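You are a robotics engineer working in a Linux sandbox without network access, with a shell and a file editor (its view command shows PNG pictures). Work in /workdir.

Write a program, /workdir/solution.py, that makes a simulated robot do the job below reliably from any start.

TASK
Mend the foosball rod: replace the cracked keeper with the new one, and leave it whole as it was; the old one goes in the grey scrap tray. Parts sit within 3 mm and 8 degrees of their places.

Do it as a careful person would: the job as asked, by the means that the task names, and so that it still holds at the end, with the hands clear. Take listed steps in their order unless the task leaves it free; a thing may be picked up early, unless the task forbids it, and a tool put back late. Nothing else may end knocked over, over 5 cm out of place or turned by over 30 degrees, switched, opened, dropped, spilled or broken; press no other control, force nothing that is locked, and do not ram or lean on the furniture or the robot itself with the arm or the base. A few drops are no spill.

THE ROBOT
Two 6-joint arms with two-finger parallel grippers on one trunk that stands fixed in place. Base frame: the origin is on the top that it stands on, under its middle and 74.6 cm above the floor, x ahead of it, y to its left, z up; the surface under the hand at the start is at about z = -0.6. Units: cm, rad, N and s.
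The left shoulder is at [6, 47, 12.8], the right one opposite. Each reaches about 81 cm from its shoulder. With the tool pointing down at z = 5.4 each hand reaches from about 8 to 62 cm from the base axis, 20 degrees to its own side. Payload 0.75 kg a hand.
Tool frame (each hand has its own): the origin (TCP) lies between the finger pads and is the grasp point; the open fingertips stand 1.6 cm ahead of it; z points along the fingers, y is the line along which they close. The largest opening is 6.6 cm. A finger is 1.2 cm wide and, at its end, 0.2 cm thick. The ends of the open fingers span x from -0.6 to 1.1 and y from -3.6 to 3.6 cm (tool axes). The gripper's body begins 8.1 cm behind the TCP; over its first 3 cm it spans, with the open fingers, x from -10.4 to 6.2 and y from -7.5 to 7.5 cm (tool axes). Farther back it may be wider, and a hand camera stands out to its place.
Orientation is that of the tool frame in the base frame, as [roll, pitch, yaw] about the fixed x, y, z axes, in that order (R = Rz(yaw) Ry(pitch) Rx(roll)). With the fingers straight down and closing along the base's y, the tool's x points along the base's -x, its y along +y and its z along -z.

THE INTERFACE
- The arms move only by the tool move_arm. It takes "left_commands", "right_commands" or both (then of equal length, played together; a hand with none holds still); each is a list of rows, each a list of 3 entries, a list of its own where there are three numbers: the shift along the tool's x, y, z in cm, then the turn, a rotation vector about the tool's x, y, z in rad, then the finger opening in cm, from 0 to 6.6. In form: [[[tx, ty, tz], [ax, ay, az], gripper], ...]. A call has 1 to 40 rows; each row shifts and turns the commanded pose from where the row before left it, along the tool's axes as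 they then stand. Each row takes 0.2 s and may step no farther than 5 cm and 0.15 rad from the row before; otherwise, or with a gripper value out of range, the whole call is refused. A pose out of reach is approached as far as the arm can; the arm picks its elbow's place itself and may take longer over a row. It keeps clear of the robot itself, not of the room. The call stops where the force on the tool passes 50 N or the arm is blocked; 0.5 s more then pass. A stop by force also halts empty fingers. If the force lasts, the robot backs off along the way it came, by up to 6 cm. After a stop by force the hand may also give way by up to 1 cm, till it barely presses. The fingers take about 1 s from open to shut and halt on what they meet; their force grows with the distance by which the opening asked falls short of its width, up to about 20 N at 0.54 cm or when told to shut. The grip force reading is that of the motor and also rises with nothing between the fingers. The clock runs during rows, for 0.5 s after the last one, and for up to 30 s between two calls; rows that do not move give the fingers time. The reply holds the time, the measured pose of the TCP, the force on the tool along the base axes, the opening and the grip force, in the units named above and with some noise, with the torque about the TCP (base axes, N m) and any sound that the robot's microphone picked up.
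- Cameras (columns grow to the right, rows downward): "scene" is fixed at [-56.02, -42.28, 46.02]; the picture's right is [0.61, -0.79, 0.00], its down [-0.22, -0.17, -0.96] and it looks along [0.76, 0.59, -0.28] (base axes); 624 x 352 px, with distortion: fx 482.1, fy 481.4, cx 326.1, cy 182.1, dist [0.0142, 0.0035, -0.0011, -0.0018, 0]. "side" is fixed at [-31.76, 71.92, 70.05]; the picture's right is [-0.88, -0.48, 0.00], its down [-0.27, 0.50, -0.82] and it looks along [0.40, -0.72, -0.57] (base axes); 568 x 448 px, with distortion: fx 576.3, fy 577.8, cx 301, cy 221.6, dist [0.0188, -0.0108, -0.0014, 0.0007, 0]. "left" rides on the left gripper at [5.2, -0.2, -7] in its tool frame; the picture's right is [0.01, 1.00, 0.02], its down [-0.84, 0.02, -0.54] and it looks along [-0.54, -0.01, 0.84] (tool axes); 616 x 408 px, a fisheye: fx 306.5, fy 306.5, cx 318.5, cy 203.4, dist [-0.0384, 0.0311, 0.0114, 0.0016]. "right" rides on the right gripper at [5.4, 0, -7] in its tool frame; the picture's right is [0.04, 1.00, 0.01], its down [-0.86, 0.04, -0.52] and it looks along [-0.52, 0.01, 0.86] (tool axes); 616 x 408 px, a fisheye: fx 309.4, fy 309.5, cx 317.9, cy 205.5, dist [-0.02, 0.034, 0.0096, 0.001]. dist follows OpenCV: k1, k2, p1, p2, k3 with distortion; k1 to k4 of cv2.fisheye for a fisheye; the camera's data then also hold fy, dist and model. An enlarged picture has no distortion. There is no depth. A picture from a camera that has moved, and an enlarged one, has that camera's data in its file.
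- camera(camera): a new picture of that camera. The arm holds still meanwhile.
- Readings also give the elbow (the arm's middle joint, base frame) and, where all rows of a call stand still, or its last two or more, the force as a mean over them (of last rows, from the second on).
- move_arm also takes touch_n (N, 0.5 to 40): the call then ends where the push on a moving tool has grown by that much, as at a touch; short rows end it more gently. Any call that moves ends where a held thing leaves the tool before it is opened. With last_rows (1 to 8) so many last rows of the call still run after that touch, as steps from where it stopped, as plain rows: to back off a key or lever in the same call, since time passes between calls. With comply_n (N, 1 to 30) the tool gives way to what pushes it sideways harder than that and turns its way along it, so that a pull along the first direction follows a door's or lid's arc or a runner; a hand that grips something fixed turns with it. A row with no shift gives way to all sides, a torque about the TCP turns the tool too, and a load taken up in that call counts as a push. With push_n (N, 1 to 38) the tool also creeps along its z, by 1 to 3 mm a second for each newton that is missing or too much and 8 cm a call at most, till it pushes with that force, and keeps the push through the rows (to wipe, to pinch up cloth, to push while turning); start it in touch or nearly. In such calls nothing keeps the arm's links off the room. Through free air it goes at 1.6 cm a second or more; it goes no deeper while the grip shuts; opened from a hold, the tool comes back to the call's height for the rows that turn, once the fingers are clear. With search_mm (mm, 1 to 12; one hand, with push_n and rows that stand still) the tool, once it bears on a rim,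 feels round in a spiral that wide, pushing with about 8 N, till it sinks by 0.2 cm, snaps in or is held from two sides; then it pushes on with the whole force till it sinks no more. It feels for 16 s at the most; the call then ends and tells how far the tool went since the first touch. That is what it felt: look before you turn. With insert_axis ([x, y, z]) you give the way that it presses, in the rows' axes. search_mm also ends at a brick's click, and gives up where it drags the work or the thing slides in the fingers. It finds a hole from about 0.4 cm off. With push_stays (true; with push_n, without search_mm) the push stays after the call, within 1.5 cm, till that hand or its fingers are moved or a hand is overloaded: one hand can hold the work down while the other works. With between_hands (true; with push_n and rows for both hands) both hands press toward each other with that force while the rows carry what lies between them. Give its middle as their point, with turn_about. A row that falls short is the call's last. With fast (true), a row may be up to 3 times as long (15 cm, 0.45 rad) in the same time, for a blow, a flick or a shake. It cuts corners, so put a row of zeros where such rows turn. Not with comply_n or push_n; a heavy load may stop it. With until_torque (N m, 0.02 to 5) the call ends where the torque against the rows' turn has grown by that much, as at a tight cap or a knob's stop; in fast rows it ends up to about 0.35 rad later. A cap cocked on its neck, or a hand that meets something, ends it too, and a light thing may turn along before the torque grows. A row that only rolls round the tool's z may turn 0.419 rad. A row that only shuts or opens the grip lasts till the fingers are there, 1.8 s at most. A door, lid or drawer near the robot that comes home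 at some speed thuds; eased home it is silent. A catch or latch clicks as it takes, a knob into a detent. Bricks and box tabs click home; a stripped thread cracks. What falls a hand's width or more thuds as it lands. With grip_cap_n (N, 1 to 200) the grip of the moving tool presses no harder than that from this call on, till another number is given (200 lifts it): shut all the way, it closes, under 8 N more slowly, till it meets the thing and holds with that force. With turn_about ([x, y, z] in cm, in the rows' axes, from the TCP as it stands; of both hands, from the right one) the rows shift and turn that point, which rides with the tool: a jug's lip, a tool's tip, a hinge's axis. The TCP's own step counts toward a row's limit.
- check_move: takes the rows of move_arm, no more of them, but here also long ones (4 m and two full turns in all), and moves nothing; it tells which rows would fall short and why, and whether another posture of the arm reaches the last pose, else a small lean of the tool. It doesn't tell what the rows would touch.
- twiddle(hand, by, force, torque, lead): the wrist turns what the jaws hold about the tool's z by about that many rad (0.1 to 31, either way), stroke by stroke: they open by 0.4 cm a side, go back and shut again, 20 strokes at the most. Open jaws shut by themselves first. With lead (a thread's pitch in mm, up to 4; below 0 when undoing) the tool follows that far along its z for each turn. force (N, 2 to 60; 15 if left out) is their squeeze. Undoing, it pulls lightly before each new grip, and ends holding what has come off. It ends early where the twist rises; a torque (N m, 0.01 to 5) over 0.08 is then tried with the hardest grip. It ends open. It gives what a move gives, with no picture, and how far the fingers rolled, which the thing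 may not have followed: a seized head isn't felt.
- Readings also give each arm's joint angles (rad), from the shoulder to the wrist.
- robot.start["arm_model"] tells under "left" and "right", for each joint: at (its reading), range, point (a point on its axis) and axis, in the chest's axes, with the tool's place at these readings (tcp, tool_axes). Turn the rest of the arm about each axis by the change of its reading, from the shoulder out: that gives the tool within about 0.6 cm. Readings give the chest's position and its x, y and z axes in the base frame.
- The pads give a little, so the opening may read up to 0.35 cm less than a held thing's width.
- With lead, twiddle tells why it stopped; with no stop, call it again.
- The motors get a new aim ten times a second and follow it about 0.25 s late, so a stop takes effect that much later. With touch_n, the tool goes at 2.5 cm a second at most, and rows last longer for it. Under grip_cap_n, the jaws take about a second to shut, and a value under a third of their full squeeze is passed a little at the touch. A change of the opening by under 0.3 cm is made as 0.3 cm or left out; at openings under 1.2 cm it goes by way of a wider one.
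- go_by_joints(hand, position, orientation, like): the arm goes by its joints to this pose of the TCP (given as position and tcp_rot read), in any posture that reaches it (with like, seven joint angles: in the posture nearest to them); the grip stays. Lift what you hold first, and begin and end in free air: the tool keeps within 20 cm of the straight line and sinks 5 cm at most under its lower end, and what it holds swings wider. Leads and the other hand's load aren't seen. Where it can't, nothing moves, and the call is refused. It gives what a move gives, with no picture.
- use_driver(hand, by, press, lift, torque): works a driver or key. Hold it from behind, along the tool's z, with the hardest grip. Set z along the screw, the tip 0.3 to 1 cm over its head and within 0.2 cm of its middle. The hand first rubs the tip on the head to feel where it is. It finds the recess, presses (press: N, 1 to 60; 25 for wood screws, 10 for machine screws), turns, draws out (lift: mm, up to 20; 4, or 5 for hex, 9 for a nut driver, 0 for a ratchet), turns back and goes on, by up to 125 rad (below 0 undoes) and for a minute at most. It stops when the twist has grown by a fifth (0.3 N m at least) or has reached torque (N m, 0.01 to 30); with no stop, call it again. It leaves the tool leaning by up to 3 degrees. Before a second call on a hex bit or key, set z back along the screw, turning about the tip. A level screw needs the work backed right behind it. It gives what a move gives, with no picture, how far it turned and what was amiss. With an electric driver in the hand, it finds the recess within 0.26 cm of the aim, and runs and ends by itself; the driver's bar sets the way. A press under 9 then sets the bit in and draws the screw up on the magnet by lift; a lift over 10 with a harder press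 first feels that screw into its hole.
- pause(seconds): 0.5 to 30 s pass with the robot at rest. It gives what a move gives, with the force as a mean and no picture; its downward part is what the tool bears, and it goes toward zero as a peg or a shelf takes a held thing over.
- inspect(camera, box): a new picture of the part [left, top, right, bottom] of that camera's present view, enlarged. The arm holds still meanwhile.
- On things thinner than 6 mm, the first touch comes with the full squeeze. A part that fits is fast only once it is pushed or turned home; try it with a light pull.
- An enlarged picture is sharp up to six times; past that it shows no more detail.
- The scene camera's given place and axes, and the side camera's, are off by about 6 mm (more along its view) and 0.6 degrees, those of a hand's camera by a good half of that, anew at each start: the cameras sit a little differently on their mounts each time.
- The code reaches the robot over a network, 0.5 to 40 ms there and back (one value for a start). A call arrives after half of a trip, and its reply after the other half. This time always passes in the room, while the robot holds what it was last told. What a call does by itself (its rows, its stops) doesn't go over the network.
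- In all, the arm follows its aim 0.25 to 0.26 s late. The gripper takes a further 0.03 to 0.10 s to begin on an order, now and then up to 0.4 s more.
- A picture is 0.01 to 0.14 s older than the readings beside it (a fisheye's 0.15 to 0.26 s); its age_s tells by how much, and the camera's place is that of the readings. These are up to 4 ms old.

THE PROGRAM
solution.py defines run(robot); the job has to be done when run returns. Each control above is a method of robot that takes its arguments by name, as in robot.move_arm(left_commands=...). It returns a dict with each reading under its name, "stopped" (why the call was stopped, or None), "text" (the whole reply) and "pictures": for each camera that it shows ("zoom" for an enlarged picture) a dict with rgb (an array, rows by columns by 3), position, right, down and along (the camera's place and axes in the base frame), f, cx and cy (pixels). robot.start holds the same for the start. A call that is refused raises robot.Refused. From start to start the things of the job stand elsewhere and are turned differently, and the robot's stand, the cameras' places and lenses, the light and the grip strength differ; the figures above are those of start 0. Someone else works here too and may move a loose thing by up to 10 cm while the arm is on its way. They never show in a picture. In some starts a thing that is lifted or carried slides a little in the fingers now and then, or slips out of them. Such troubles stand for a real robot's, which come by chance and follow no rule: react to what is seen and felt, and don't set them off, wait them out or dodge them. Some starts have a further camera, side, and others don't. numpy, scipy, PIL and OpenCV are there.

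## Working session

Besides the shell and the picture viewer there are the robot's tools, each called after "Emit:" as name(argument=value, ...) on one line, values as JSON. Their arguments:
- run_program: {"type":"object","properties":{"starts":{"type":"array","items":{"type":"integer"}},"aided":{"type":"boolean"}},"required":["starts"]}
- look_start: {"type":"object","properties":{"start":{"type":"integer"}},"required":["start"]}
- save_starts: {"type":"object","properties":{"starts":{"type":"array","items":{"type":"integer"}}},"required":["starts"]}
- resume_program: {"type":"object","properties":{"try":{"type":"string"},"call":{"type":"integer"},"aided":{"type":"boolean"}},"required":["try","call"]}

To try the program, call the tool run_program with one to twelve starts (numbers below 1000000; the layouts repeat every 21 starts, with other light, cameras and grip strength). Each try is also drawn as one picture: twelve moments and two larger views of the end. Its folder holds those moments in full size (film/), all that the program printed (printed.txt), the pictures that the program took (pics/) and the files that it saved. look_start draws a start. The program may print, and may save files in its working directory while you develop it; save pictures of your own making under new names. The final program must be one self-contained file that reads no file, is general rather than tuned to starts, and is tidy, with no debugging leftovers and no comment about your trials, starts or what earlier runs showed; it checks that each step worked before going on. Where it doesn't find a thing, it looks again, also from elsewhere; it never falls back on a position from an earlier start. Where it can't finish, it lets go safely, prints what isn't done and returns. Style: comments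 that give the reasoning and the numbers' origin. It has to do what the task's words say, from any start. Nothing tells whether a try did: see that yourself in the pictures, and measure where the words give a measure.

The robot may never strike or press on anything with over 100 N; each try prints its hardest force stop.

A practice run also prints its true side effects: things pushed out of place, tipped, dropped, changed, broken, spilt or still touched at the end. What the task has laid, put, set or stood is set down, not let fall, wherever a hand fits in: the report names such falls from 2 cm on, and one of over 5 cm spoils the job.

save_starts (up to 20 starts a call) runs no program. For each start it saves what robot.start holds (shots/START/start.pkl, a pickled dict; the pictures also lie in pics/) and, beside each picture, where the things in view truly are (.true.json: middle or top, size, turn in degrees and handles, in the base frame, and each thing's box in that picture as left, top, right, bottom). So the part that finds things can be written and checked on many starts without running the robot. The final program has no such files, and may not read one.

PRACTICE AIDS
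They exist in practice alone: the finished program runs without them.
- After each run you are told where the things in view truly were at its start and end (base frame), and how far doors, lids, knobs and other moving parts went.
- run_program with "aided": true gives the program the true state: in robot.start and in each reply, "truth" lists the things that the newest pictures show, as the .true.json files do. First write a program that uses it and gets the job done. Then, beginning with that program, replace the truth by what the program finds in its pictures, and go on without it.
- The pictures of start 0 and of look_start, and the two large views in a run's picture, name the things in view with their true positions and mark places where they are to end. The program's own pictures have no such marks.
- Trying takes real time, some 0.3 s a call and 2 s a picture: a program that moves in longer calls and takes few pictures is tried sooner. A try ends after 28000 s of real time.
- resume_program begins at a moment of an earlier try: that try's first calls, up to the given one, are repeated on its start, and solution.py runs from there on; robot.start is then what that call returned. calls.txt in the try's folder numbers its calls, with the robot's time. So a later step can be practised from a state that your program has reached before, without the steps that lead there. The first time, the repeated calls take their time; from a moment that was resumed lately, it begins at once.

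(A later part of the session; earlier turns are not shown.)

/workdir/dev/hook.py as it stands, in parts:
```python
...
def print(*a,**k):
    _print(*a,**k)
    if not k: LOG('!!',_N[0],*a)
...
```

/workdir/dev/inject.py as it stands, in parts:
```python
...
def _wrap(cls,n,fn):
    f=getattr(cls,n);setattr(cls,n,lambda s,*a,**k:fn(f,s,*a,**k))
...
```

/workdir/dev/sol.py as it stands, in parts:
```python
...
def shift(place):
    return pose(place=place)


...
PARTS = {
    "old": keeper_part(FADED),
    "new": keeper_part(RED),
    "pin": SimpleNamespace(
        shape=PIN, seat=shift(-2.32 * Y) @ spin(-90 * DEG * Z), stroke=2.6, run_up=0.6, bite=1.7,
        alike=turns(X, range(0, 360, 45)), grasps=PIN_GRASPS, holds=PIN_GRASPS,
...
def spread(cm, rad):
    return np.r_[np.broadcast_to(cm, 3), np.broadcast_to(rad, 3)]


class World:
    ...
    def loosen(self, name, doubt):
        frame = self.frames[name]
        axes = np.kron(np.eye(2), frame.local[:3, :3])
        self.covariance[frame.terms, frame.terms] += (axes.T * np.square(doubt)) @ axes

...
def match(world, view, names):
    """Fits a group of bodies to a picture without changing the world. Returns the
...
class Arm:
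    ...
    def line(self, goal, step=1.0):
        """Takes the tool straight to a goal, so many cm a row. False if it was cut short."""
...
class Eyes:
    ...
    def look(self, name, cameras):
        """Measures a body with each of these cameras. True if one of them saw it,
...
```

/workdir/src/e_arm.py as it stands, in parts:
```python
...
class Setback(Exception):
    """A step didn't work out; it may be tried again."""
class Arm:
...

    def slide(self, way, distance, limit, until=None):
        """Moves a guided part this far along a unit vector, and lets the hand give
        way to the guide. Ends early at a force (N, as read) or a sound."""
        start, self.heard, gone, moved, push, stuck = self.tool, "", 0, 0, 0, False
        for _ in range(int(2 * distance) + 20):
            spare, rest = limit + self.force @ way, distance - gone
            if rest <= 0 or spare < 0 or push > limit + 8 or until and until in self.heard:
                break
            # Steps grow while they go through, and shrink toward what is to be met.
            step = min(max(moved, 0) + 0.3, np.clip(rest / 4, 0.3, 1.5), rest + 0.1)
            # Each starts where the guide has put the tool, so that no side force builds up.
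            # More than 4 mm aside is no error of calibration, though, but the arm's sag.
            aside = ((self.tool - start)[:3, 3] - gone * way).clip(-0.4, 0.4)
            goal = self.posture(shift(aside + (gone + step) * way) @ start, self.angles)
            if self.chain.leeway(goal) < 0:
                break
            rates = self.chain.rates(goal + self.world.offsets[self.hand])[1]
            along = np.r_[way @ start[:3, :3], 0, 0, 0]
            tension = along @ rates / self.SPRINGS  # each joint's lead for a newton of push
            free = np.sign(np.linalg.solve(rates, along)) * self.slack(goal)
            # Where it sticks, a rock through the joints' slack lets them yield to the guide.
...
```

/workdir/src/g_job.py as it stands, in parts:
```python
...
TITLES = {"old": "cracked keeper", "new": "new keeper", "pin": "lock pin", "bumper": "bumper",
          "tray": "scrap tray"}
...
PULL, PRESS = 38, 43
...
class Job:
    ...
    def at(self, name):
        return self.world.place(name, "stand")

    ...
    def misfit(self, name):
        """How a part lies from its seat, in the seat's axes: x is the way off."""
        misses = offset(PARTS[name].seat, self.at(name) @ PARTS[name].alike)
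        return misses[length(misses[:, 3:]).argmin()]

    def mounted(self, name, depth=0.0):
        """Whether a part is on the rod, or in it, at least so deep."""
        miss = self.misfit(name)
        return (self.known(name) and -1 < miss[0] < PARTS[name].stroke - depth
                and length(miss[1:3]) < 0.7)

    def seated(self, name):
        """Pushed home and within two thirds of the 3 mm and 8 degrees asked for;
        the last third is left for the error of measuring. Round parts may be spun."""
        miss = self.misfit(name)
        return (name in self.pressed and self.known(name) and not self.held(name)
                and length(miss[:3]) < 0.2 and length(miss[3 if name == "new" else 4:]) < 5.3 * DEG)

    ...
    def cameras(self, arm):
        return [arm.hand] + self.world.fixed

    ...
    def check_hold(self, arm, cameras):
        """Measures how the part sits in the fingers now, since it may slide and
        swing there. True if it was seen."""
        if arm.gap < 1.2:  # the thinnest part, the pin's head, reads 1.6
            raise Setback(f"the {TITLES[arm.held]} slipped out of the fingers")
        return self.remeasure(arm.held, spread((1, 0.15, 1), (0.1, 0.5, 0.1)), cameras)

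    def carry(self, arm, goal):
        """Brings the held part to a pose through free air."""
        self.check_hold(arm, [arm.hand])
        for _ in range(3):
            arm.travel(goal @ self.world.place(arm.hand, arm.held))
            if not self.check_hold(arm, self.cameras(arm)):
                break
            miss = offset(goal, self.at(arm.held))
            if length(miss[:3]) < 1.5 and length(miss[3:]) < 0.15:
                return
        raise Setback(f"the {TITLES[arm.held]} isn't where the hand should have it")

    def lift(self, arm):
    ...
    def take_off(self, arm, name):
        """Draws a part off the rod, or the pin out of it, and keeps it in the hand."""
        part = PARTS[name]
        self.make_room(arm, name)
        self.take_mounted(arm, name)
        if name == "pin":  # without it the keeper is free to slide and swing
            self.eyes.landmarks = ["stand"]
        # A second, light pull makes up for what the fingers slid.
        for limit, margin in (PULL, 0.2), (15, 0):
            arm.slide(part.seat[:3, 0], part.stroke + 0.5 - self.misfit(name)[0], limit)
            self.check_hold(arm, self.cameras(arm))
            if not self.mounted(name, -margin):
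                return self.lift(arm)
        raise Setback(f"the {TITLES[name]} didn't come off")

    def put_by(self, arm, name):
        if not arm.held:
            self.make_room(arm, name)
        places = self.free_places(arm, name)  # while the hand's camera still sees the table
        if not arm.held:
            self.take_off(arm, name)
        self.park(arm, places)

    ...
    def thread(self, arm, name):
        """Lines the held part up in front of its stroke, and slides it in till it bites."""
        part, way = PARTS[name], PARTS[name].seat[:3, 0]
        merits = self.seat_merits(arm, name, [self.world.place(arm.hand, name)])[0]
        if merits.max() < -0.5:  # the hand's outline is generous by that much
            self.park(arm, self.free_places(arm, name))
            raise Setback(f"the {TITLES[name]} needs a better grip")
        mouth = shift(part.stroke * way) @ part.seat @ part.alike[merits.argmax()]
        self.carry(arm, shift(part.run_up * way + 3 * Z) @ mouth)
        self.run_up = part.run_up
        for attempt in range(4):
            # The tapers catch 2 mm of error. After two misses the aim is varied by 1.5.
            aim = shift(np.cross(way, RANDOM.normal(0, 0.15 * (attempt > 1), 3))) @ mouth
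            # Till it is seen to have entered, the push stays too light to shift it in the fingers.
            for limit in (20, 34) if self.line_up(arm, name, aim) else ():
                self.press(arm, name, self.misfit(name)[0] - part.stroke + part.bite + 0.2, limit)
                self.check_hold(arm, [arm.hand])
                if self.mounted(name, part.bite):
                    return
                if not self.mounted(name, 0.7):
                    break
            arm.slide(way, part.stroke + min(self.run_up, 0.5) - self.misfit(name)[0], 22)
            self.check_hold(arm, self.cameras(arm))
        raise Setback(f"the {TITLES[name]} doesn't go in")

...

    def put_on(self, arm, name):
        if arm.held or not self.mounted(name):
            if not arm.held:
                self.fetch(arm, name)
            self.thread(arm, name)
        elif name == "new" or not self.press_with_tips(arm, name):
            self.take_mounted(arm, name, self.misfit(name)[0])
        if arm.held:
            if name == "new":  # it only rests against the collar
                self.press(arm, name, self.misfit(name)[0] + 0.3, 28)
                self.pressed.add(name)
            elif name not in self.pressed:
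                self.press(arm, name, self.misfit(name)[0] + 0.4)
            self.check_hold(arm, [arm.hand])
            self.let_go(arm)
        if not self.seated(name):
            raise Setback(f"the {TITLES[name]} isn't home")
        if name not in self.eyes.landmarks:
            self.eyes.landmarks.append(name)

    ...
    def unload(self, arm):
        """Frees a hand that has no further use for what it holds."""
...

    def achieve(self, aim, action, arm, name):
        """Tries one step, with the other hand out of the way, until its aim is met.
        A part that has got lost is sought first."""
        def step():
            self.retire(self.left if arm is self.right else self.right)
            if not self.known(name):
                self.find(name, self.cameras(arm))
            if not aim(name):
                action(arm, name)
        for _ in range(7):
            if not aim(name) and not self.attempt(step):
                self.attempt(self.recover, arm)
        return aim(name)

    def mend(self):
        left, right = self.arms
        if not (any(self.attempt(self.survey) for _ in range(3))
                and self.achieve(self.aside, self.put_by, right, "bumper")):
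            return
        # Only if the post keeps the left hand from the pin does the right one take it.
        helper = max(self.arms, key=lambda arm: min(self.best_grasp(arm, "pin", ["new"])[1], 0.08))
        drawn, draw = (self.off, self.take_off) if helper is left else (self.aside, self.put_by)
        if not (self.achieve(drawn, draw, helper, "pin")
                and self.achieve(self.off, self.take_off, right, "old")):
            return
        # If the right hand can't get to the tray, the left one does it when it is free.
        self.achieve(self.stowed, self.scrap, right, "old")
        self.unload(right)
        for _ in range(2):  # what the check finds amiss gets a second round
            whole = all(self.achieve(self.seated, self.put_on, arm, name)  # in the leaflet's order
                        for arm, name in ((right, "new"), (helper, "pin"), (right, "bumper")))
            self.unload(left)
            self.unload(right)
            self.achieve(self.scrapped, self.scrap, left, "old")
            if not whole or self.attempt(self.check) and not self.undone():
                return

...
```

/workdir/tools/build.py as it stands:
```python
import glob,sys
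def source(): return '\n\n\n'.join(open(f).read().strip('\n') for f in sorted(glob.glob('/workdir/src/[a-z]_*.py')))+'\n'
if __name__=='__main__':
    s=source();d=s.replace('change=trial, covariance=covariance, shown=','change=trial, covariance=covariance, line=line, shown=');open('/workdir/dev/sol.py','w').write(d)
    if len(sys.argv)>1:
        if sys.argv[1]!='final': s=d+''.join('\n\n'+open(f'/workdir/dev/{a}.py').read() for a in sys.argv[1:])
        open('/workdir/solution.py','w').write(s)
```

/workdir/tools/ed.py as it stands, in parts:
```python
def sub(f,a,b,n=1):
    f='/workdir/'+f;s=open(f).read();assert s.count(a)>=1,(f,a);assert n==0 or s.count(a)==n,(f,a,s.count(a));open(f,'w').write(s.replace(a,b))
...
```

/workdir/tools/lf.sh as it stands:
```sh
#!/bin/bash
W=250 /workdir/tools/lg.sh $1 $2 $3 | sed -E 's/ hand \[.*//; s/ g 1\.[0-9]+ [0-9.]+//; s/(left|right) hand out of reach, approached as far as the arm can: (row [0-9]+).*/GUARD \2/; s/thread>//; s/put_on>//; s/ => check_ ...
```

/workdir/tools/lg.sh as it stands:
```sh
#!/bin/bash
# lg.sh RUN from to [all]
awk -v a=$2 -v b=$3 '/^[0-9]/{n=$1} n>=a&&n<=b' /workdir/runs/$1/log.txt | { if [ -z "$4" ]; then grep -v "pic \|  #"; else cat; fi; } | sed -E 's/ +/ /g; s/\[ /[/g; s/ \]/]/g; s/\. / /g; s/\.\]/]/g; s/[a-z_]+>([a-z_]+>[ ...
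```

View /workdir/pics/m.png

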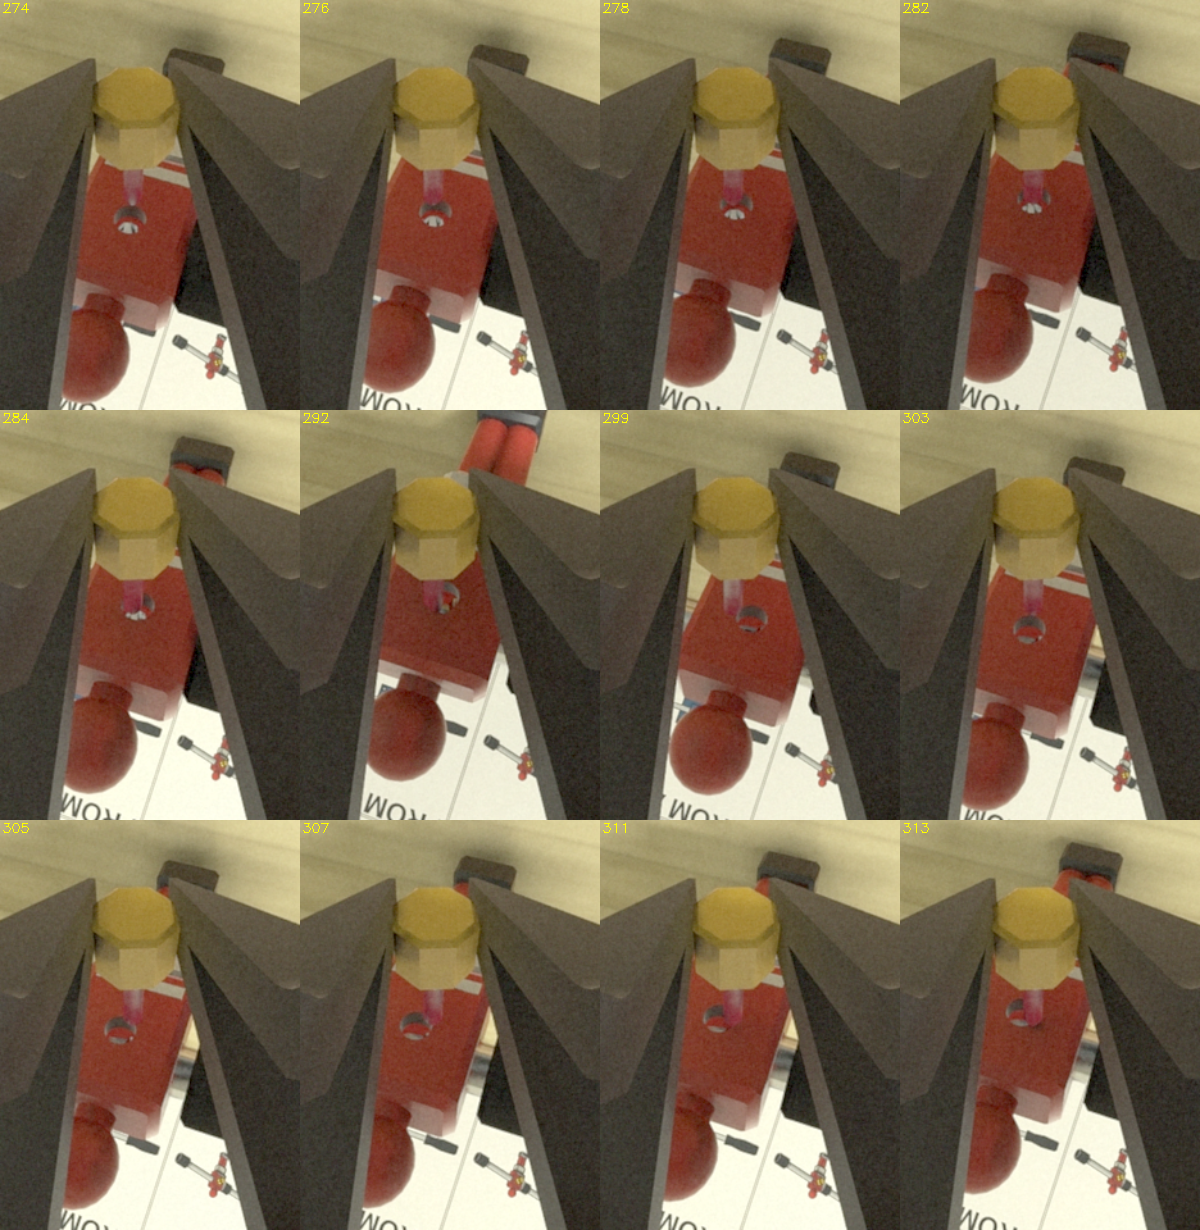

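```bash
cd /workdir && cat > tools/pindrift.py <<'E'
"""lateral place of the hand (relative to where it ends up with the pin in) over the last line steps and first slide steps"""
import re,glob,sys,numpy as np
np.set_printoptions(precision=2,suppress=True,linewidth=200)
A=[];B=[];C=[]
for f in sorted(glob.glob('/workdir/runs/*/log.txt')):
    run=f.split('/')[-2]
    if run<sys.argv[1]: continue
    rows=[];part=None
    for l in open(f):
        m=re.match(r'(\d+) t\d+ (\w) (\S+) (\d+) p \[(.*?)\] F \[(.*?)\] g (\S+)',l)
        if m and 1.3<float(m[7])<2 and 'put_on' in m[3]+'put_on'*('thread' in m[3]) and 'thread' in m[3] and 'carry' not in m[3]:
            rows.append((int(m[1]),'S' if 'press' in m[3] else 'B' if 'slide' in m[3] else 'L',np.array(m[5].split(),float),np.array(m[6].split(),float),m[2]))
    if not rows: continue
    end=rows[-1][2];k=''.join(r[1] for r in rows)
    if 'S' not in k: continue
    i=k.index('S');d=[(rows[j][2]-end)[[0,2]] for j in (i-2,i-1,i,i+1) if j<len(rows)]
    if len(d)<4: continue
    A.append(d)
    if len(sys.argv)>2: print(run,rows[0][4],k,*[np.round(x*10,1) for x in d],'Fmax',-min(r[3][1] for r in rows))
A=np.array(A);print(len(A),'mean',A.mean(0).ravel(),'sd',A.std(0).ravel(),'rms',np.sqrt((A**2).sum(2).mean(0)));D=np.diff(A,axis=1);print('step mean',D.mean(0).ravel(),'sd',D.std(0).ravel())
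E
python3 tools/pindrift.py 028 v
```

```text
028_start300 l LLLLSSSSSSSSS [-1.1 -1.8] [-0.7 -2.2] [-0.1 -1.4] [ 0. -1.] Fmax 10.0
028_start301 l LLLLLLLSSSSSSS [1.1 1. ] [0.2 0.6] [ 0.2 -0.3] [-0.1 -0.9] Fmax 6.0
028_start302 l LLLLSSSSSSS [-0.1  0. ] [-0.5 -1.8] [-1.5 -1.9] [-1.6 -1.8] Fmax 5.0
028_start303 l LLLLSSSSSSS [ 0.5 -0.7] [ 0.2 -0.3] [-0.5 -0.4] [-0.7  0. ] Fmax 9.0
028_start304 l LLLLLSSSSSSSS [1.9 0.4] [-1.  -0.2] [0. 1.] [0.8 0.9] Fmax 8.0
028_start305 l LLLLSSSSSSS [-0.3 -1.2] [ 0.4 -2. ] [ 0.7 -1.5] [ 0.4 -1.5] Fmax 6.0
028_start306 l LLLLLLLLSSSSSSS [ 1.  -1.6] [ 0.8 -1.4] [ 0.2 -1.2] [ 0.  -1.3] Fmax 8.0
028_start307 l LLLLLLSSSSSSSS [ 0.1 -0.5] [0.8 0. ] [1.5 0.4] [1.5 0.8] Fmax 6.0
028_start308 l LLLLLLSSSSSSSSS [-0.4  0.9] [0.8 1.1] [0.  0.6] [0.4 0.7] Fmax 10.0
028_start309 l LLLLLSSSSSSS [0.2 0.1] [-1.2 -1.4] [-1.5 -1.6] [-1.1 -1.4] Fmax 7.0
028_start310 l LLLLSSSSSSS [-1.8 -0.5] [0.3 0.3] [1.2 0. ] [1.2 0.2] Fmax 7.0
028_start311 l LLLLSSSSSSSS [-0.2 -1.5] [-1.3 -1.5] [-1.  -2.3] [-0.5 -1.8] Fmax 7.0
029_start12 l LLLLBBBBBBBLSSSSSSSS [-0.5  8.6] [-1.1 -0.2] [-0.2  1. ] [-0.3  0.9] Fmax 14.0
029_start17 l LLLLLBBBBLSSSS [-0.6  7.8] [-0.2  0.4] [0.4 0.4] [ 0.1 -0.1] Fmax 5.0
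029_start26 l LLLLBBBLSSSSS [-0.4  8.2] [ 0.1 -0.7] [-0.5 -0.8] [-0.4 -0.2] Fmax 9.0
029_start54 l LLLLBBBBLSSSSSSSSSSBBBBBBBLLLLBBLSSSSSBBBBBBLLLLLLLLBBBBLSSSSSSSBBBBBLLLLBBLSSSBBBLLLLBBBBBLSSSSS [4.  8.2] [6.1 2.3] [6.  1.5] [5.9 1.7] Fmax 9.0
029_start8 l LLLLLLBBBLSSSSSSS [0.2 7. ] [ 0.5 -0.4] [ 0.4 -0.3] [ 0.4 -0.5] Fmax 13.0
030_start10 r LLLLSSSSSSS [ 0.6 -2.1] [ 0.5 -1.5] [ 0.3 -0.8] [0.  0.5] Fmax 6.0
030_start12 l LLLLLLSSSSSSSSSSSSBBBBBBBLLLLLSSSSSSS [-0.6 -1.2] [0.3 0.2] [-0.4 -0.4] [-0.3 -0.5] Fmax 14.0
030_start13 r LLLLLSSSSSSSSSSBBBLLLLLLLLSSSSSSSSSBBBBBLLLLLLLLSSSSSSSSSSBBBLLLLLLLLSSSSSSSSSSSBBBLLLLLLLLSSSSSBLLLLLLLLSSSBLLLLLLLLSSSBBBBBBLLLLSBBBBBBB [-0.8  6.2] [1.  4.5] [1.2 4.2] [0.7 2.2] Fmax 23.0
030_start16 r LLLLSSSSSSSSBBBBBLLLLLSSSSSSS [-0.7  0.1] [ 0.6 -1.8] [ 1.1 -2.7] [ 0.8 -3.2] Fmax 22.0
030_start17 l LLLLSSSSSSS [-2.5 -1.8] [-2.2  0. ] [-0.9  0.8] [-0.2  0.8] Fmax 7.0
030_start31 r LLLLSSSSSSSBBBBBBLLLLSSSSSSS [ 0.5 -1.2] [ 0.1 -1.5] [ 0.9 -2.6] [ 0.6 -3.3] Fmax 21.0
030_start33 l LLLLLLLSSSSSSSSSBBBBBBBBLLLLLLSSSSSSSS [0.  0.8] [2.5 3.6] [3.1 4.8] [3.5 5.7] Fmax 20.0
030_start5 r LLLLSSSSSSSBBBBBLLLLSSSSSS [-0.1 -1.7] [-0.9  1.3] [-0.5  2.1] [0.7 2.6] Fmax 21.0
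030_start54 l LLLLSSSSSSS [-0.3 -2.3] [-1.2 -1.1] [-0.7  0.1] [0.1 0.8] Fmax 10.0
031_start10 r LLLLLLSSSSSSSS [-0.8 -1. ] [-1.  -0.4] [-0.9  0.5] [-0.4  0.2] Fmax 10.0
031_start12 r LLLLLLLLSSSSSSSS [ 0.1 -0.8] [-0.3  0.4] [ 0.8 -1.3] [ 0.7 -1.3] Fmax 10.0
031_start13 r LLLLLLSSSSSSSSSSBBBBLLLLLLLLSSSSSSSSSBBBBBBBLLLLLLLLSSSSSSS [ 0.6 -2.1] [ 0.5 -2.5] [ 1.  -3.3] [ 2.7 -6.4] Fmax 21.0
031_start17 r LLLLSSSSSSS [-0.1 -1.5] [-0.7  1.2] [-0.9  1. ] [-1.  1.] Fmax 8.0
031_start33 r LLLLLLLLSSSSSSSS [ 0.9 -0.2] [-0.6 -1.2] [-1.1 -2. ] [-1.1 -1.3] Fmax 11.0
031_start8 l LLLLLSSSSSSSS [ 1.  -0.9] [ 1.3 -1. ] [ 0.7 -1.4] [-0.1 -2.1] Fmax 10.0
033_start12 l LLLLLLLLSSSSSSSBBBBBBLLLLLLLLSSSSSSSSSBBBBLLLLLLLLSSSSSSSBBBBBLLLLLSSSSSSSSSBBBBBLLLLLLLLSSSSSSSSSBBBBBBLLLLLLLLSSSSSSSSSBBBBLLLLLLLLSSSSSSSSS [-0.7 12.6] [ 0.1 -0.9] [-0.2 -2.9] [-0.4 -3.5] Fmax 23.0
033_start319 l LLLLSSSSSSSSBBBBBBBLLLLSSSSSS [-0.6 -0.1] [ 0.2 -0.2] [ 0.6 -1.9] [ 1.7 -3.4] Fmax 20.0
033_start320 l LLLLSSSSSSS [-1.4 -2.1] [-0.4 -0.7] [-0.5 -0.8] [ 0.2 -0.9] Fmax 10.0
033_start54 l LLLLLLLLSSSSSSSSSSSBBBBBBBLLLLLLSSSSSSSS [ 0.5 -1.4] [ 0.7 -0.9] [ 0.6 -0.7] [ 0.6 -1.2] Fmax 10.0
034_start12 l LLLLLLLLSSSSSSSS [ 0.9 -3. ] [ 0.3 -0.8] [ 0.  -0.1] [-0.3 -0.1] Fmax 8.0
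034_start222 l LLLLLLLSSSSSSS [-0.7 -0.9] [1.4 0.3] [1.  0.4] [0.3 0.4] Fmax 7.0
034_start306 l LLLLLLLLSSSSSSSSSSSSSSSSSSSSBBBBBBLLLLLSSSSSSSS [ 1.  -3.6] [ 1.  -3.6] [ 0.  -4.5] [-0.2 -4.7] Fmax 36.0
034_start33 l LLLLLLSSSSSS [-0.7 -3. ] [-0.3 -1.5] [ 0.1 -1.2] [ 0.7 -0.4] Fmax 8.0
034_start54 l LLLLLLSSSSSSSS [ 0.6 -0.6] [ 0.1 -0.5] [ 0.1 -0.8] [ 0.8 -0.5] Fmax 6.0
035_start324 l LLLLSSSSSSSS [1.3 0.1] [ 1.7 -0.3] [ 1.2 -0.5] [0.8 0.1] Fmax 10.0
035_start325 l LLLLLSSSSSS [0.3 0.3] [0.8 0.3] [ 0.3 -0.5] [ 0.5 -0.6] Fmax 5.0
035_start326 l LLLLLLSSSSSSSS [-1.5 -0.1] [-1.6 -2.1] [-1.  -1.7] [-0.2 -1.3] Fmax 12.0
035_start327 l LLLLLLSSSSSSS [-0.8 -0.7] [0.1 0.8] [0.2 1.2] [-0.7  0.2] Fmax 6.0
035_start328 l LLLLSSSSSSSS [ 0.  -1.3] [0. 0.] [-0.4  0. ] [-0.4  0.2] Fmax 9.0
035_start329 l LLLLSSSSSSS [ 0.9 -2.5] [-1.2 -2.2] [-1.2 -1.6] [-0.8 -1. ] Fmax 4.0
035_start330 l LLLLLSSSSSS [0.1 1.2] [-1.5 -0.3] [-1.4 -0.2] [ 0.2 -0.2] Fmax 9.0
035_start331 l LLLLLSSSSSS [-2.3 -1.9] [-1.6  0.1] [-1.1  0.4] [-1.2 -0.3] Fmax 6.0
035_start332 l LLLLSSSSSS [-1.1 -0.8] [1.8 0.7] [2.3 0.8] [2.2 0.5] Fmax 7.0
035_start333 l LLLLLLSSSSSSSSS [ 2.9 -0.5] [ 0.2 -1.9] [-0.3 -1.1] [-0.4 -0.8] Fmax 7.0
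035_start334 l LLLLSSSSSSSS [ 0.3 -1.1] [ 0.  -0.1] [-0.2  0.1] [-0.8  0.5] Fmax 6.0
035_start335 l LLLLLSSSSSSSS [2.  0.3] [-0.6 -0.4] [-0.8 -0.3] [-1.1 -0.2] Fmax 6.0
036_start222 l LLLLLLLLLSSSSSSSSSSSS [0.  0.3] [-0.7  0.4] [-0.6  0.6] [-0.1  0.8] Fmax 7.0
036_start319 l LLLLSSSSSSSS [1.2 0.5] [-0.6 -0.6] [-0.5 -0.6] [-0.6 -1.1] Fmax 7.0
036_start320 l LLLLLSSSSSSS [-0.4  1.1] [-0.3  1.7] [0. 2.] [0.7 1.4] Fmax 10.0
036_start324 l LLLLSSSSSSSS [1.2 0.2] [ 0.9 -0.6] [ 0.4 -0.3] [-0.1  0.3] Fmax 9.0
036_start330 l LLLLLLSSSSSSSSSSSS [-1.1 -3.6] [-0.6  3.6] [0.9 3. ] [0.7 2.9] Fmax 21.0
036_start333 l LLLLLSSSSSSSS [0.7 0.4] [ 1.  -0.1] [0.3 0.1] [-0.3 -0.6] Fmax 5.0
039_start347 l LLLLSSSSSSS [ 0.7 -1.2] [-0.7 -2. ] [ 0.7 -1.3] [ 1.2 -1.6] Fmax 16.0
60 mean [ 0.01  0.02  0.01 -0.03  0.02 -0.03  0.03 -0.04] sd [0.11 0.32 0.12 0.15 0.12 0.16 0.12 0.18] rms [0.34 0.19 0.2  0.22]
step mean [-0.   -0.05  0.01 -0.    0.01 -0.01] sd [0.12 0.32 0.06 0.07 0.05 0.07]
```

```bash
cd /workdir && mkdir -p old/v33 && cp src/*.py old/v33/ && cat tools/ed.py dev/inject.py tools/scen.py | head -120
```

```text
def sub(f,a,b,n=1):
    f='/workdir/'+f;s=open(f).read();assert s.count(a)>=1,(f,a);assert n==0 or s.count(a)==n,(f,a,s.count(a));open(f,'w').write(s.replace(a,b))
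def cut(f,a,b,new):
    f='/workdir/'+f;s=open(f).read();i=s.index(a);j=s.index(b,i) if b else len(s);open(f,'w').write(s[:i]+new+s[j:])
# ---- fault injection: the scenario is chosen by the layout ----
_S=_pk.load(open('/workdir/dev/scen.pkl','rb'));_run2=run
def run(robot):
    k=min(_S,key=lambda k:length(np.array(k)-np.r_[robot.start['left_position'],robot.start['right_position']]));print('SCENARIO',_S[k])
    for s in _S[k]: globals()['_sc_'+s[0]](*s[1:])
    _run2(robot)
def _wrap(cls,n,fn):
    f=getattr(cls,n);setattr(cls,n,lambda s,*a,**k:fn(f,s,*a,**k))
def _sc_noside():
    def g(f,s,start): f(s,start);s.fixed=['scene']
    _wrap(World,'__init__',g)
def _sc_move(name,dx,dy):
    """the belief is shifted, as if the thing had been moved the other way"""
    c=[0]
    def once(s):
        if not c[0]: c[0]=1;fr=s.world.frames[name];fr.local=shift((dx,dy,0))@fr.local@spin(0.3*Z);print('MOVED',name)
    def g(f,s,arm,n,*a):
        if n==name: once(s)
        return f(s,arm,n,*a)
    def h(f,s,arm,*a):
        if name=='tray' and arm.held: once(s)
        return f(s,arm,*a)
    _wrap(Job,'take',g);_wrap(Job,'plan_laying',h)
def _sc_nolay():
    _wrap(Job,'plan_laying',lambda f,s,arm,*a:(-1,None,None) if arm is s.right else f(s,arm,*a))
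def _sc_drop(name,nth,share):
    """opens the fingers for a moment in the nth travel with this part"""
    c=[0]
    def g(f,s,path):
        if s.held==name and _tb.extract_stack()[-3].name=='travel':
            c[0]+=1
            if c[0]==nth:
                i=max(int(len(path)*share),1);f(s,path[:i]);s.grip(s.gap+1);s.grip(0);print('DROPPED',name,s.tool[:3,3].round());return f(s,path[i:]) if len(path)>i else True
        return f(s,path)
    _wrap(Arm,'play',g)
def _sc_flip(when):
    c=[0]
    def g(f,s,arm,n,*a):
        if n=='bumper' and not c[0]: c[0]=1;fr=s.world.frames[n];s.world.put(n,fr.parent,fr.local@spin(np.pi*Z),spread(.15,.03),BUMPER);print('FLIPPED')
        return f(s,arm,n,*a)
    _wrap(Job,when,g)
def _sc_rightpin():
    def g(f,s,arm,n,*a,**k):
        r=f(s,arm,n,*a,**k)
        if n=='pin' and a==(['new'],): print('MERIT',arm.hand,round(r[1],2));return r[0],(r[1] if arm is s.right else 0)
        return r
    _wrap(Job,'best_grasp',g)
# scen.py "{start:[(scenario,args...)]}"
import sys,pickle,glob
S={}
for n,v in eval(sys.argv[1]).items():
    s=pickle.load(open(f'/workdir/shots/{n}/start.pkl','rb'));S[tuple(s['left_position'])+tuple(s['right_position'])]=v
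pickle.dump(S,open('/workdir/dev/scen.pkl','wb'))
```

```bash
cd /workdir && cat > /tmp/e.py <<'E'
import sys;sys.path.insert(0,'/workdir/tools')
from ed import *
A='src/e_arm.py';J='src/g_job.py'
sub(A,'''    def slide(self, way, distance, limit, until=None):
        """Moves a guided part this far along a unit vector, and lets the hand give
        way to the guide. Ends early at a force (N, as read) or a sound."""''',
'''    def slide(self, way, distance, limit, until=None, lane=(-0.4, 0.4)):
        """Moves a guided part this far along a unit vector, and ends early at a force
        (N, as read) or a sound. The hand gives way to the guide within a lane: more
        than 4 mm aside is no error of calibration, but the arm's sag."""''')
sub(A,'''            # More than 4 mm aside is no error of calibration, though, but the arm's sag.
            aside = ((self.tool - start)[:3, 3] - gone * way).clip(-0.4, 0.4)''',
'''            aside = ((self.tool - start)[:3, 3] - gone * way).clip(*lane)''')
sub(J,'''                self.press(arm, name, self.misfit(name)[0] - part.stroke + part.bite + 0.2, limit)
''','''                miss = (aim - self.at(name))[:3, 3]
                # It could skid off the round rod, so the hand keeps within 1 mm of the aim.
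                self.press(arm, name, part.bite + 0.2 - miss @ way, limit,
                           lane=miss - (miss @ way) * way + [[-0.1], [0.1]])
''')
sub(J,'''            self.check_hold(arm, self.cameras(arm))
        raise Setback(f"the {TITLES[name]} doesn't go in")

    def press(self, arm, name, distance, limit=PRESS):
        """Pushes a part toward its seat, and listens for it to snap in."""
        arm.slide(-PARTS[name].seat[:3, 0], distance, limit, "snap")
''','''            if name == "pin":
                self.check_keeper(arm)
            self.check_hold(arm, self.cameras(arm))
        raise Setback(f"the {TITLES[name]} doesn't go in")

    def check_keeper(self, arm):
        """A pin that misses the rod's hole can drag the keeper along the rod."""
        self.world.loosen("new", spread((0.5, 0, 0), (0.1, 0, 0)))
        if not (self.eyes.look("new", self.world.fixed + [arm.hand]) and self.seated("new")):
            self.eyes.landmarks = ["stand"]
            self.pressed.discard("new")
            raise Setback("the new keeper has left its seat")

    def press(self, arm, name, distance, limit=PRESS, **options):
        """Pushes a part toward its seat, and listens for it to snap in."""
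        arm.slide(-PARTS[name].seat[:3, 0], distance, limit, "snap", **options)
''')
sub(J,'''    def put_on(self, arm, name):
''','''    def put_on(self, arm, name):
        if arm.held != name:
            self.unload(arm)
''')
sub(J,'''    def achieve(self, aim, action, arm, name):''','''    def achieve(self, aim, action, arm, name, tries=7):''')
sub(J,'''        for _ in range(7):
            if not aim''','''        for _ in range(tries):
            if not aim''')
sub(J,'''    def mend(self):
''','''    def assemble(self, helper):
        """Puts the parts on in the leaflet's order. After a setback it goes on with the
        first one that isn't home, since a step that fails may undo the one before."""
        steps = (self.right, "new"), (helper, "pin"), (self.right, "bumper")
        return any(all(self.achieve(self.seated, self.put_on, arm, name, 1) for arm, name in steps)
                   for _ in range(14))

    def mend(self):
''')
sub(J,'''            whole = all(self.achieve(self.seated, self.put_on, arm, name)  # in the leaflet's order
                        for arm, name in ((right, "new"), (helper, "pin"), (right, "bumper")))
''','''            if self.misfit("new")[0] > 1:  # the pin must be out for the keeper to get home
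                self.achieve(drawn, draw, helper, "pin")
            whole = self.assemble(helper)
''')
E
python3 /tmp/e.py; sed -n '/    def mend/,/    def undone/p' src/g_job.py
```

```text
    def mend(self):
        left, right = self.arms
        if not (any(self.attempt(self.survey) for _ in range(3))
                and self.achieve(self.aside, self.put_by, right, "bumper")):
            return
        # Only if the post keeps the left hand from the pin does the right one take it.
        helper = max(self.arms, key=lambda arm: min(self.best_grasp(arm, "pin", ["new"])[1], 0.08))
        drawn, draw = (self.off, self.take_off) if helper is left else (self.aside, self.put_by)
        if not (self.achieve(drawn, draw, helper, "pin")
                and self.achieve(self.off, self.take_off, right, "old")):
            return
        # If the right hand can't get to the tray, the left one does it when it is free.
        self.achieve(self.stowed, self.scrap, right, "old")
        self.unload(right)
        for _ in range(2):  # what the check finds amiss gets a second round
            if self.misfit("new")[0] > 1:  # the pin must be out for the keeper to get home
                self.achieve(drawn, draw, helper, "pin")
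            whole = self.assemble(helper)
            self.unload(left)
            self.unload(right)
            self.achieve(self.scrapped, self.scrap, left, "old")
            if not whole or self.attempt(self.check) and not self.undone():
                return

    def undone(self):
```

```bash
cd /workdir && cat > /tmp/e.py <<'E'
import sys;sys.path.insert(0,'/workdir/tools')
from ed import *
sub('src/g_job.py','''            if self.misfit("new")[0] > 1:  # the pin must be out for the keeper to get home
''','''            if self.mounted("pin") and self.misfit("new")[0] > 1:  # it went in beside the keeper
''')
E
python3 /tmp/e.py; cat >> dev/inject.py <<'E'
def _sc_skid(dx,dz,blind=False):
    """the first press of the pin runs off to the side"""
    c=[0]
    def g(f,s,*a,**k):
        if s.held=='pin' and 'lane' in k and not c[0]:
            c[0]=1;s.line(shift((dx,0.15,dz))@s.tool,0.3);print('SKIDDED')
        return f(s,*a,**k)
    _wrap(Arm,'slide',g)
    if blind: Job.check_keeper=lambda s,arm:None
E
ls shots | tr '\n' ' '; python3 tools/scen.py "{11:[('skid',0.6,0.3)],13:[('rightpin',),('skid',0.5,0.1)],3:[('noside',),('skid',0.35,-0.2)],7:[('skid',3.2,0,True)]}"; python3 tools/build.py hook inject; awk 'length>100' src/*.py
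```

```text
0 1 10 11 12 13 14 15 16 17 18 19 2 21 22 23 24 25 26 27 28 29 3 30 31 32 33 4 42 46 5 51 52 54 6 63 67 7 8 9 
```

Emit:
run_program(starts=[11,13,3,7], aided=true)

```text
start 11: the program ran to its end; ended at 623 s after 498 calls; force stops 0; side effects: none; picture: runs/040_start11/film.png
truly, at the start (base frame, cm): 
truly, at the end (base frame, cm): 
SCENARIO [('skid', 0.6, 0.3)]
Setback: the new keeper isn't home.
SKIDDED
Setback: the new keeper has left its seat.
The rod is mended.

start 13: the program ran to its end; ended at 666 s after 534 calls; force stops 0; side effects: none; picture: runs/040_start13/film.png
truly, at the start (base frame, cm): new keeper middle [22.0, -4.3, 6.0], turned -19.0 degrees; yellow lock pin middle [11.8, -1.3, 9.4], turned -99.0 degrees; black end bumper middle [10.9, -13.9, 9.4], turned 81.0 degrees; cracked keeper middle [12.8, -1.5, 7.3], turned -99.0 degrees; grey scrap tray top [0.1, 18.4, -0.1], turned -95.0 degrees; leaflet middle [40.6, -11.0, 12.7], turned -103.0 degrees; grey scrap tray middle [0.1, 18.4, 1.3], turned -95.0 degrees; figure holder middle [-4.8, -11.8, 1.1], turned -101.0 degrees
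truly, at the end (base frame, cm): new keeper middle [12.8, -1.4, 7.3], turned -99.0 degrees; yellow lock pin middle [11.9, -1.3, 9.4], turned -99.0 degrees; black end bumper middle [10.9, -13.9, 9.4], turned -9.0 degrees; cracked keeper middle [0.7, 18.0, 1.7], turned 109.0 degrees; grey scrap tray top [0.1, 18.4, -0.1], turned -95.0 degrees; figure holder middle [-4.8, -11.8, 1.1], turned -101.0 degrees; leaflet middle [40.6, -11.0, 12.7], turned -103.0 degrees; grey scrap tray middle [0.1, 18.4, 1.3], turned -95.0 degrees
SCENARIO [('rightpin',), ('skid', 0.5, 0.1)]
MERIT left 0.48
MERIT right 0.59
Setback: the hand met something.
SKIDDED
Setback: the new keeper has left its seat.
The rod is mended.

start 3: the program ran to its end; ended at 639 s after 490 calls; force stops 0; side effects: none; picture: runs/040_start3/film.png
truly, at the start (base frame, cm): new keeper middle [17.3, -14.1, 6.5], turned 101.0 degrees; yellow lock pin middle [13.6, 0.1, 9.9], turned -100.0 degrees; black end bumper middle [12.4, -12.4, 9.9], turned 80.0 degrees; cracked keeper middle [14.6, 0.0, 7.8], turned -100.0 degrees; grey scrap tray top [0.8, 19.6, 0.4], turned -96.0 degrees; leaflet middle [37.3, -9.9, 13.2], turned -93.0 degrees; grey scrap tray middle [0.8, 19.6, 1.8], turned -96.0 degrees; figure holder middle [-1.7, -10.6, 1.6], turned -108.0 degrees
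truly, at the end (base frame, cm): new keeper middle [14.3, -0.6, 7.8], turned 80.0 degrees; yellow lock pin middle [14.6, 1.9, 0.8], turned -78.0 degrees; black end bumper middle [10.7, -21.5, 1.5], turned -170.0 degrees; cracked keeper middle [1.6, 20.3, 2.2], turned 60.0 degrees; grey scrap tray top [0.8, 19.6, 0.4], turned -96.0 degrees; leaflet middle [37.3, -9.9, 13.2], turned -93.0 degrees; figure holder middle [-1.7, -10.6, 1.6], turned -108.0 degrees; grey scrap tray middle [0.8, 19.6, 1.8], turned -96.0 degrees
SCENARIO [('noside',), ('skid', 0.35, -0.2)]
Setback: the cracked keeper needs a better grip.
SKIDDED
Setback: the lock pin slipped out of the fingers.
Setback: the lock pin can't be taken where it lies.
Setback: the lock pin can't be taken where it lies.
Setback: the lock pin can't be taken where it lies.
Setback: the lock pin can't be taken where it lies.
Setback: the lock pin can't be taken where it lies.
Setback: the lock pin can't be taken where it lies.
Setback: the lock pin can't be taken where it lies.
Setback: the lock pin can't be taken where it lies.
Setback: the lock pin can't be taken where it lies.
Setback: the lock pin can't be taken where it lies.
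Setback: the lock pin can't be taken where it lies.
Setback: the lock pin can't be taken where it lies.
Setback: the lock pin can't be taken where it lies.
Not done: the lock pin isn't home on the rod; the bumper isn't home on the rod.

start 7: the program ran to its end; ended at 1070 s after 811 calls; force stops 0; side effects: none; picture: runs/040_start7/film.png
truly, at the start (base frame, cm): new keeper middle [5.3, -19.8, 5.7], turned -25.0 degrees; yellow lock pin middle [14.8, 0.3, 9.1], turned -94.0 degrees; black end bumper middle [14.9, -12.3, 9.1], turned 86.0 degrees; cracked keeper middle [15.8, 0.2, 7.0], turned -94.0 degrees; grey scrap tray top [2.0, 19.5, -0.5], turned -90.0 degrees; leaflet middle [39.7, -2.9, 12.4], turned -82.0 degrees; grey scrap tray middle [2.0, 19.5, 0.8], turned -90.0 degrees; figure holder middle [2.0, -9.8, 0.8], turned -94.0 degrees
truly, at the end (base frame, cm): new keeper middle [15.7, 0.2, 7.0], turned -94.0 degrees; yellow lock pin middle [14.8, 0.3, 9.1], turned -94.0 degrees; black end bumper middle [14.9, -12.3, 9.1], turned -4.0 degrees; cracked keeper middle [2.1, 19.0, 1.3], turned 102.0 degrees; grey scrap tray top [2.0, 19.5, -0.5], turned -90.0 degrees; figure holder middle [2.0, -9.8, 0.8], turned -94.0 degrees; grey scrap tray middle [2.0, 19.5, 0.8], turned -90.0 degrees; leaflet middle [39.7, -2.9, 12.4], turned -82.0 degrees
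SCENARIO [('skid', 3.2, 0, True)]
SKIDDED
Setback: the lock pin doesn't go in.
Setback: the lock pin isn't home.
Setback: the lock pin isn't home.
Setback: the lock pin isn't home.
The rod is mended.
```

```bash
cd /workdir && for r in 3 11 13 7; do grep '!!' runs/040_start$r/log.txt | head -6; done; n=$(grep SKIDDED runs/040_start3/log.txt | awk '{print $2}'); W=170 tools/lg.sh 040_start3 $((n-8)) $((n+36))
```

```text
!! 0 SCENARIO [('noside',), ('skid', 0.35, -0.2)]
!! 198 Setback: the cracked keeper needs a better grip.
!! 286 SKIDDED
!! 303 Setback: the lock pin slipped out of the fingers.
!! 331 Setback: the lock pin can't be taken where it lies.
!! 340 Setback: the lock pin can't be taken where it lies.
!! 0 SCENARIO [('skid', 0.6, 0.3)]
!! 287 Setback: the new keeper isn't home.
!! 340 SKIDDED
!! 355 Setback: the new keeper has left its seat.
!! 498 The rod is mended.
!! 0 SCENARIO [('rightpin',), ('skid', 0.5, 0.1)]
!! 85 MERIT left 0.48
!! 85 MERIT right 0.59
!! 309 Setback: the hand met something.
!! 349 SKIDDED
!! 366 Setback: the new keeper has left its seat.
!! 0 SCENARIO [('skid', 3.2, 0, True)]
!! 308 SKIDDED
!! 407 Setback: the lock pin doesn't go in.
!! 523 Setback: the lock pin isn't home.
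!! 550 Setback: the lock pin isn't home.
!! 580 Setback: the lock pin isn't home.
 => check_hold pin [3.17 0.18 0.1 0.16 0.12 -0.05] hand [-0.05 0 0.68] x [0.87 -0 -0.49]
279 t404 l put_on>thread>line_up 6 p [-0.25 -5.62 0.36] F [9 -0 -1] g 1.66 22.0
 => check_hold pin [2.95 -0.02 -0.14 -0.13 -0.48 -0.01] hand [-0.06 0 0.69] x [0.87 -0 -0.49]
282 t406 l put_on>thread>line_up 6 p [-0.24 -5.24 0.41] F [9 -0 -1] g 1.66 22.4
 => check_hold pin [2.54 -0.01 -0.1 0.09 0.04 -0.23] hand [-0.06 0 0.69] x [0.87 -0 -0.49]
284 t408 l put_on>thread>line_up 6 p [-0.28 -5.05 0.52] F [-1 -0 -5] g 1.66 22.2
 => check_hold pin [2.36 -0.06 0.01 -0.1 -0.34 0.01] hand [-0.05 0 0.69] x [0.87 -0 -0.5]
286 t410 l put_on>thread>press 7 p [0.03 -4.94 0.6] F [-8 -1 0] g 1.66 21.8
!! 286 SKIDDED
287 t411 l put_on>thread>press>slide 5 p [0.04 -4.69 0.54] F [-8 -2 0] g 1.66 21.8
288 t413 l put_on>thread>press>slide 5 p [0.17 -4.7 0.53] F [-8 -5 0] g 1.66 22.0
289 t415 l put_on>thread>press>slide 9 p [0.22 -4.69 0.51] F [-9 -10 1] g 1.66 21.8
290 t418 l put_on>thread>press>slide 9 p [0.31 -4.66 0.45] F [-10 -12 0] g 1.66 22.4
291 t420 l put_on>thread>press>slide 9 p [0.31 -4.64 0.41] F [-9 -17 0] g 1.66 22.2
292 t422 l put_on>thread>press>slide 9 p [0.34 -4.46 0.33] F [-6 -20 -1] g 1.66 22.0
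293 t424 l put_on>thread>press>slide 5 p [0.31 -4.28 0.31] F [-5 -21 -1] g 1.66 22.2
294 t426 l put_on>thread>press>slide>relax 7 p [0.35 -4.27 0.33] F [-8 -1 -1] g 1.66 22.3
 => check_hold pin [1.89 0.58 -0.22 0.38 2.97 1.82] hand [0.26 0.01 0.56] x [0.9 -0 -0.43]
296 t427 l put_on>thread>press>slide 5 p [0.43 -4.26 0.33] F [4 -3 2] g 1.66 21.8
297 t430 l put_on>thread>press>slide 9 p [0.05 -4.2 0.07] F [-0 -7 -0] g 1.66 22.6
298 t432 l put_on>thread>press>slide 9 p [0.07 -4.19 0.03] F [-7 -12 -1] g 1.66 22.6
299 t434 l put_on>thread>press>slide 9 p [0.03 -4.16 0.03] F [-3 -15 -1] g 1.66 22.2
300 t437 l put_on>thread>press>slide 9 p [0.02 -4.15 0.02] F [-1 -19 -1] g 1.66 21.7
301 t439 l put_on>thread>press>slide 9 p [-0.29 -3.17 0.03] F [-6 -19 -2] g 1.66 21.9
302 t440 l put_on>thread>press>slide 5 p [-0.37 -2.16 0.11] F [-5 -14 1] g 0.39 22.0
303 t442 l put_on>thread>press>slide>relax 7 p [-0.27 -2.2 0.16] F [-1 -2 -0] g 0.39 22.1
 => check_hold pin [-0.16 -0.04 -0.42 0.26 3.04 2.62] hand [0.26 0.01 0.56] x [0.9 -0 -0.43]
!! 303 Setback: the lock pin slipped out of the fingers.
304 t444 l recover>relax 7 p [-0.25 -2.21 0.17] F [-4 -2 -1] g 0.39 22.1
305 t446 l let_go>grip 5 p [-0.25 -2.25 0.13] F [-5 -2 -1] g 3.5 0.1
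306 t450 l recover>let_go 14 p [-2.51 -5.66 5.52] F [0 1 -6] g 3.5 0.1
 => let_go pin [-0.16 -0.03 -0.41 0.34 3.18 2.57]
311 t458 l retire>travel 36 p [-32.84 2.45 13.86] F [5 6 3] g 3.5 0.0
```

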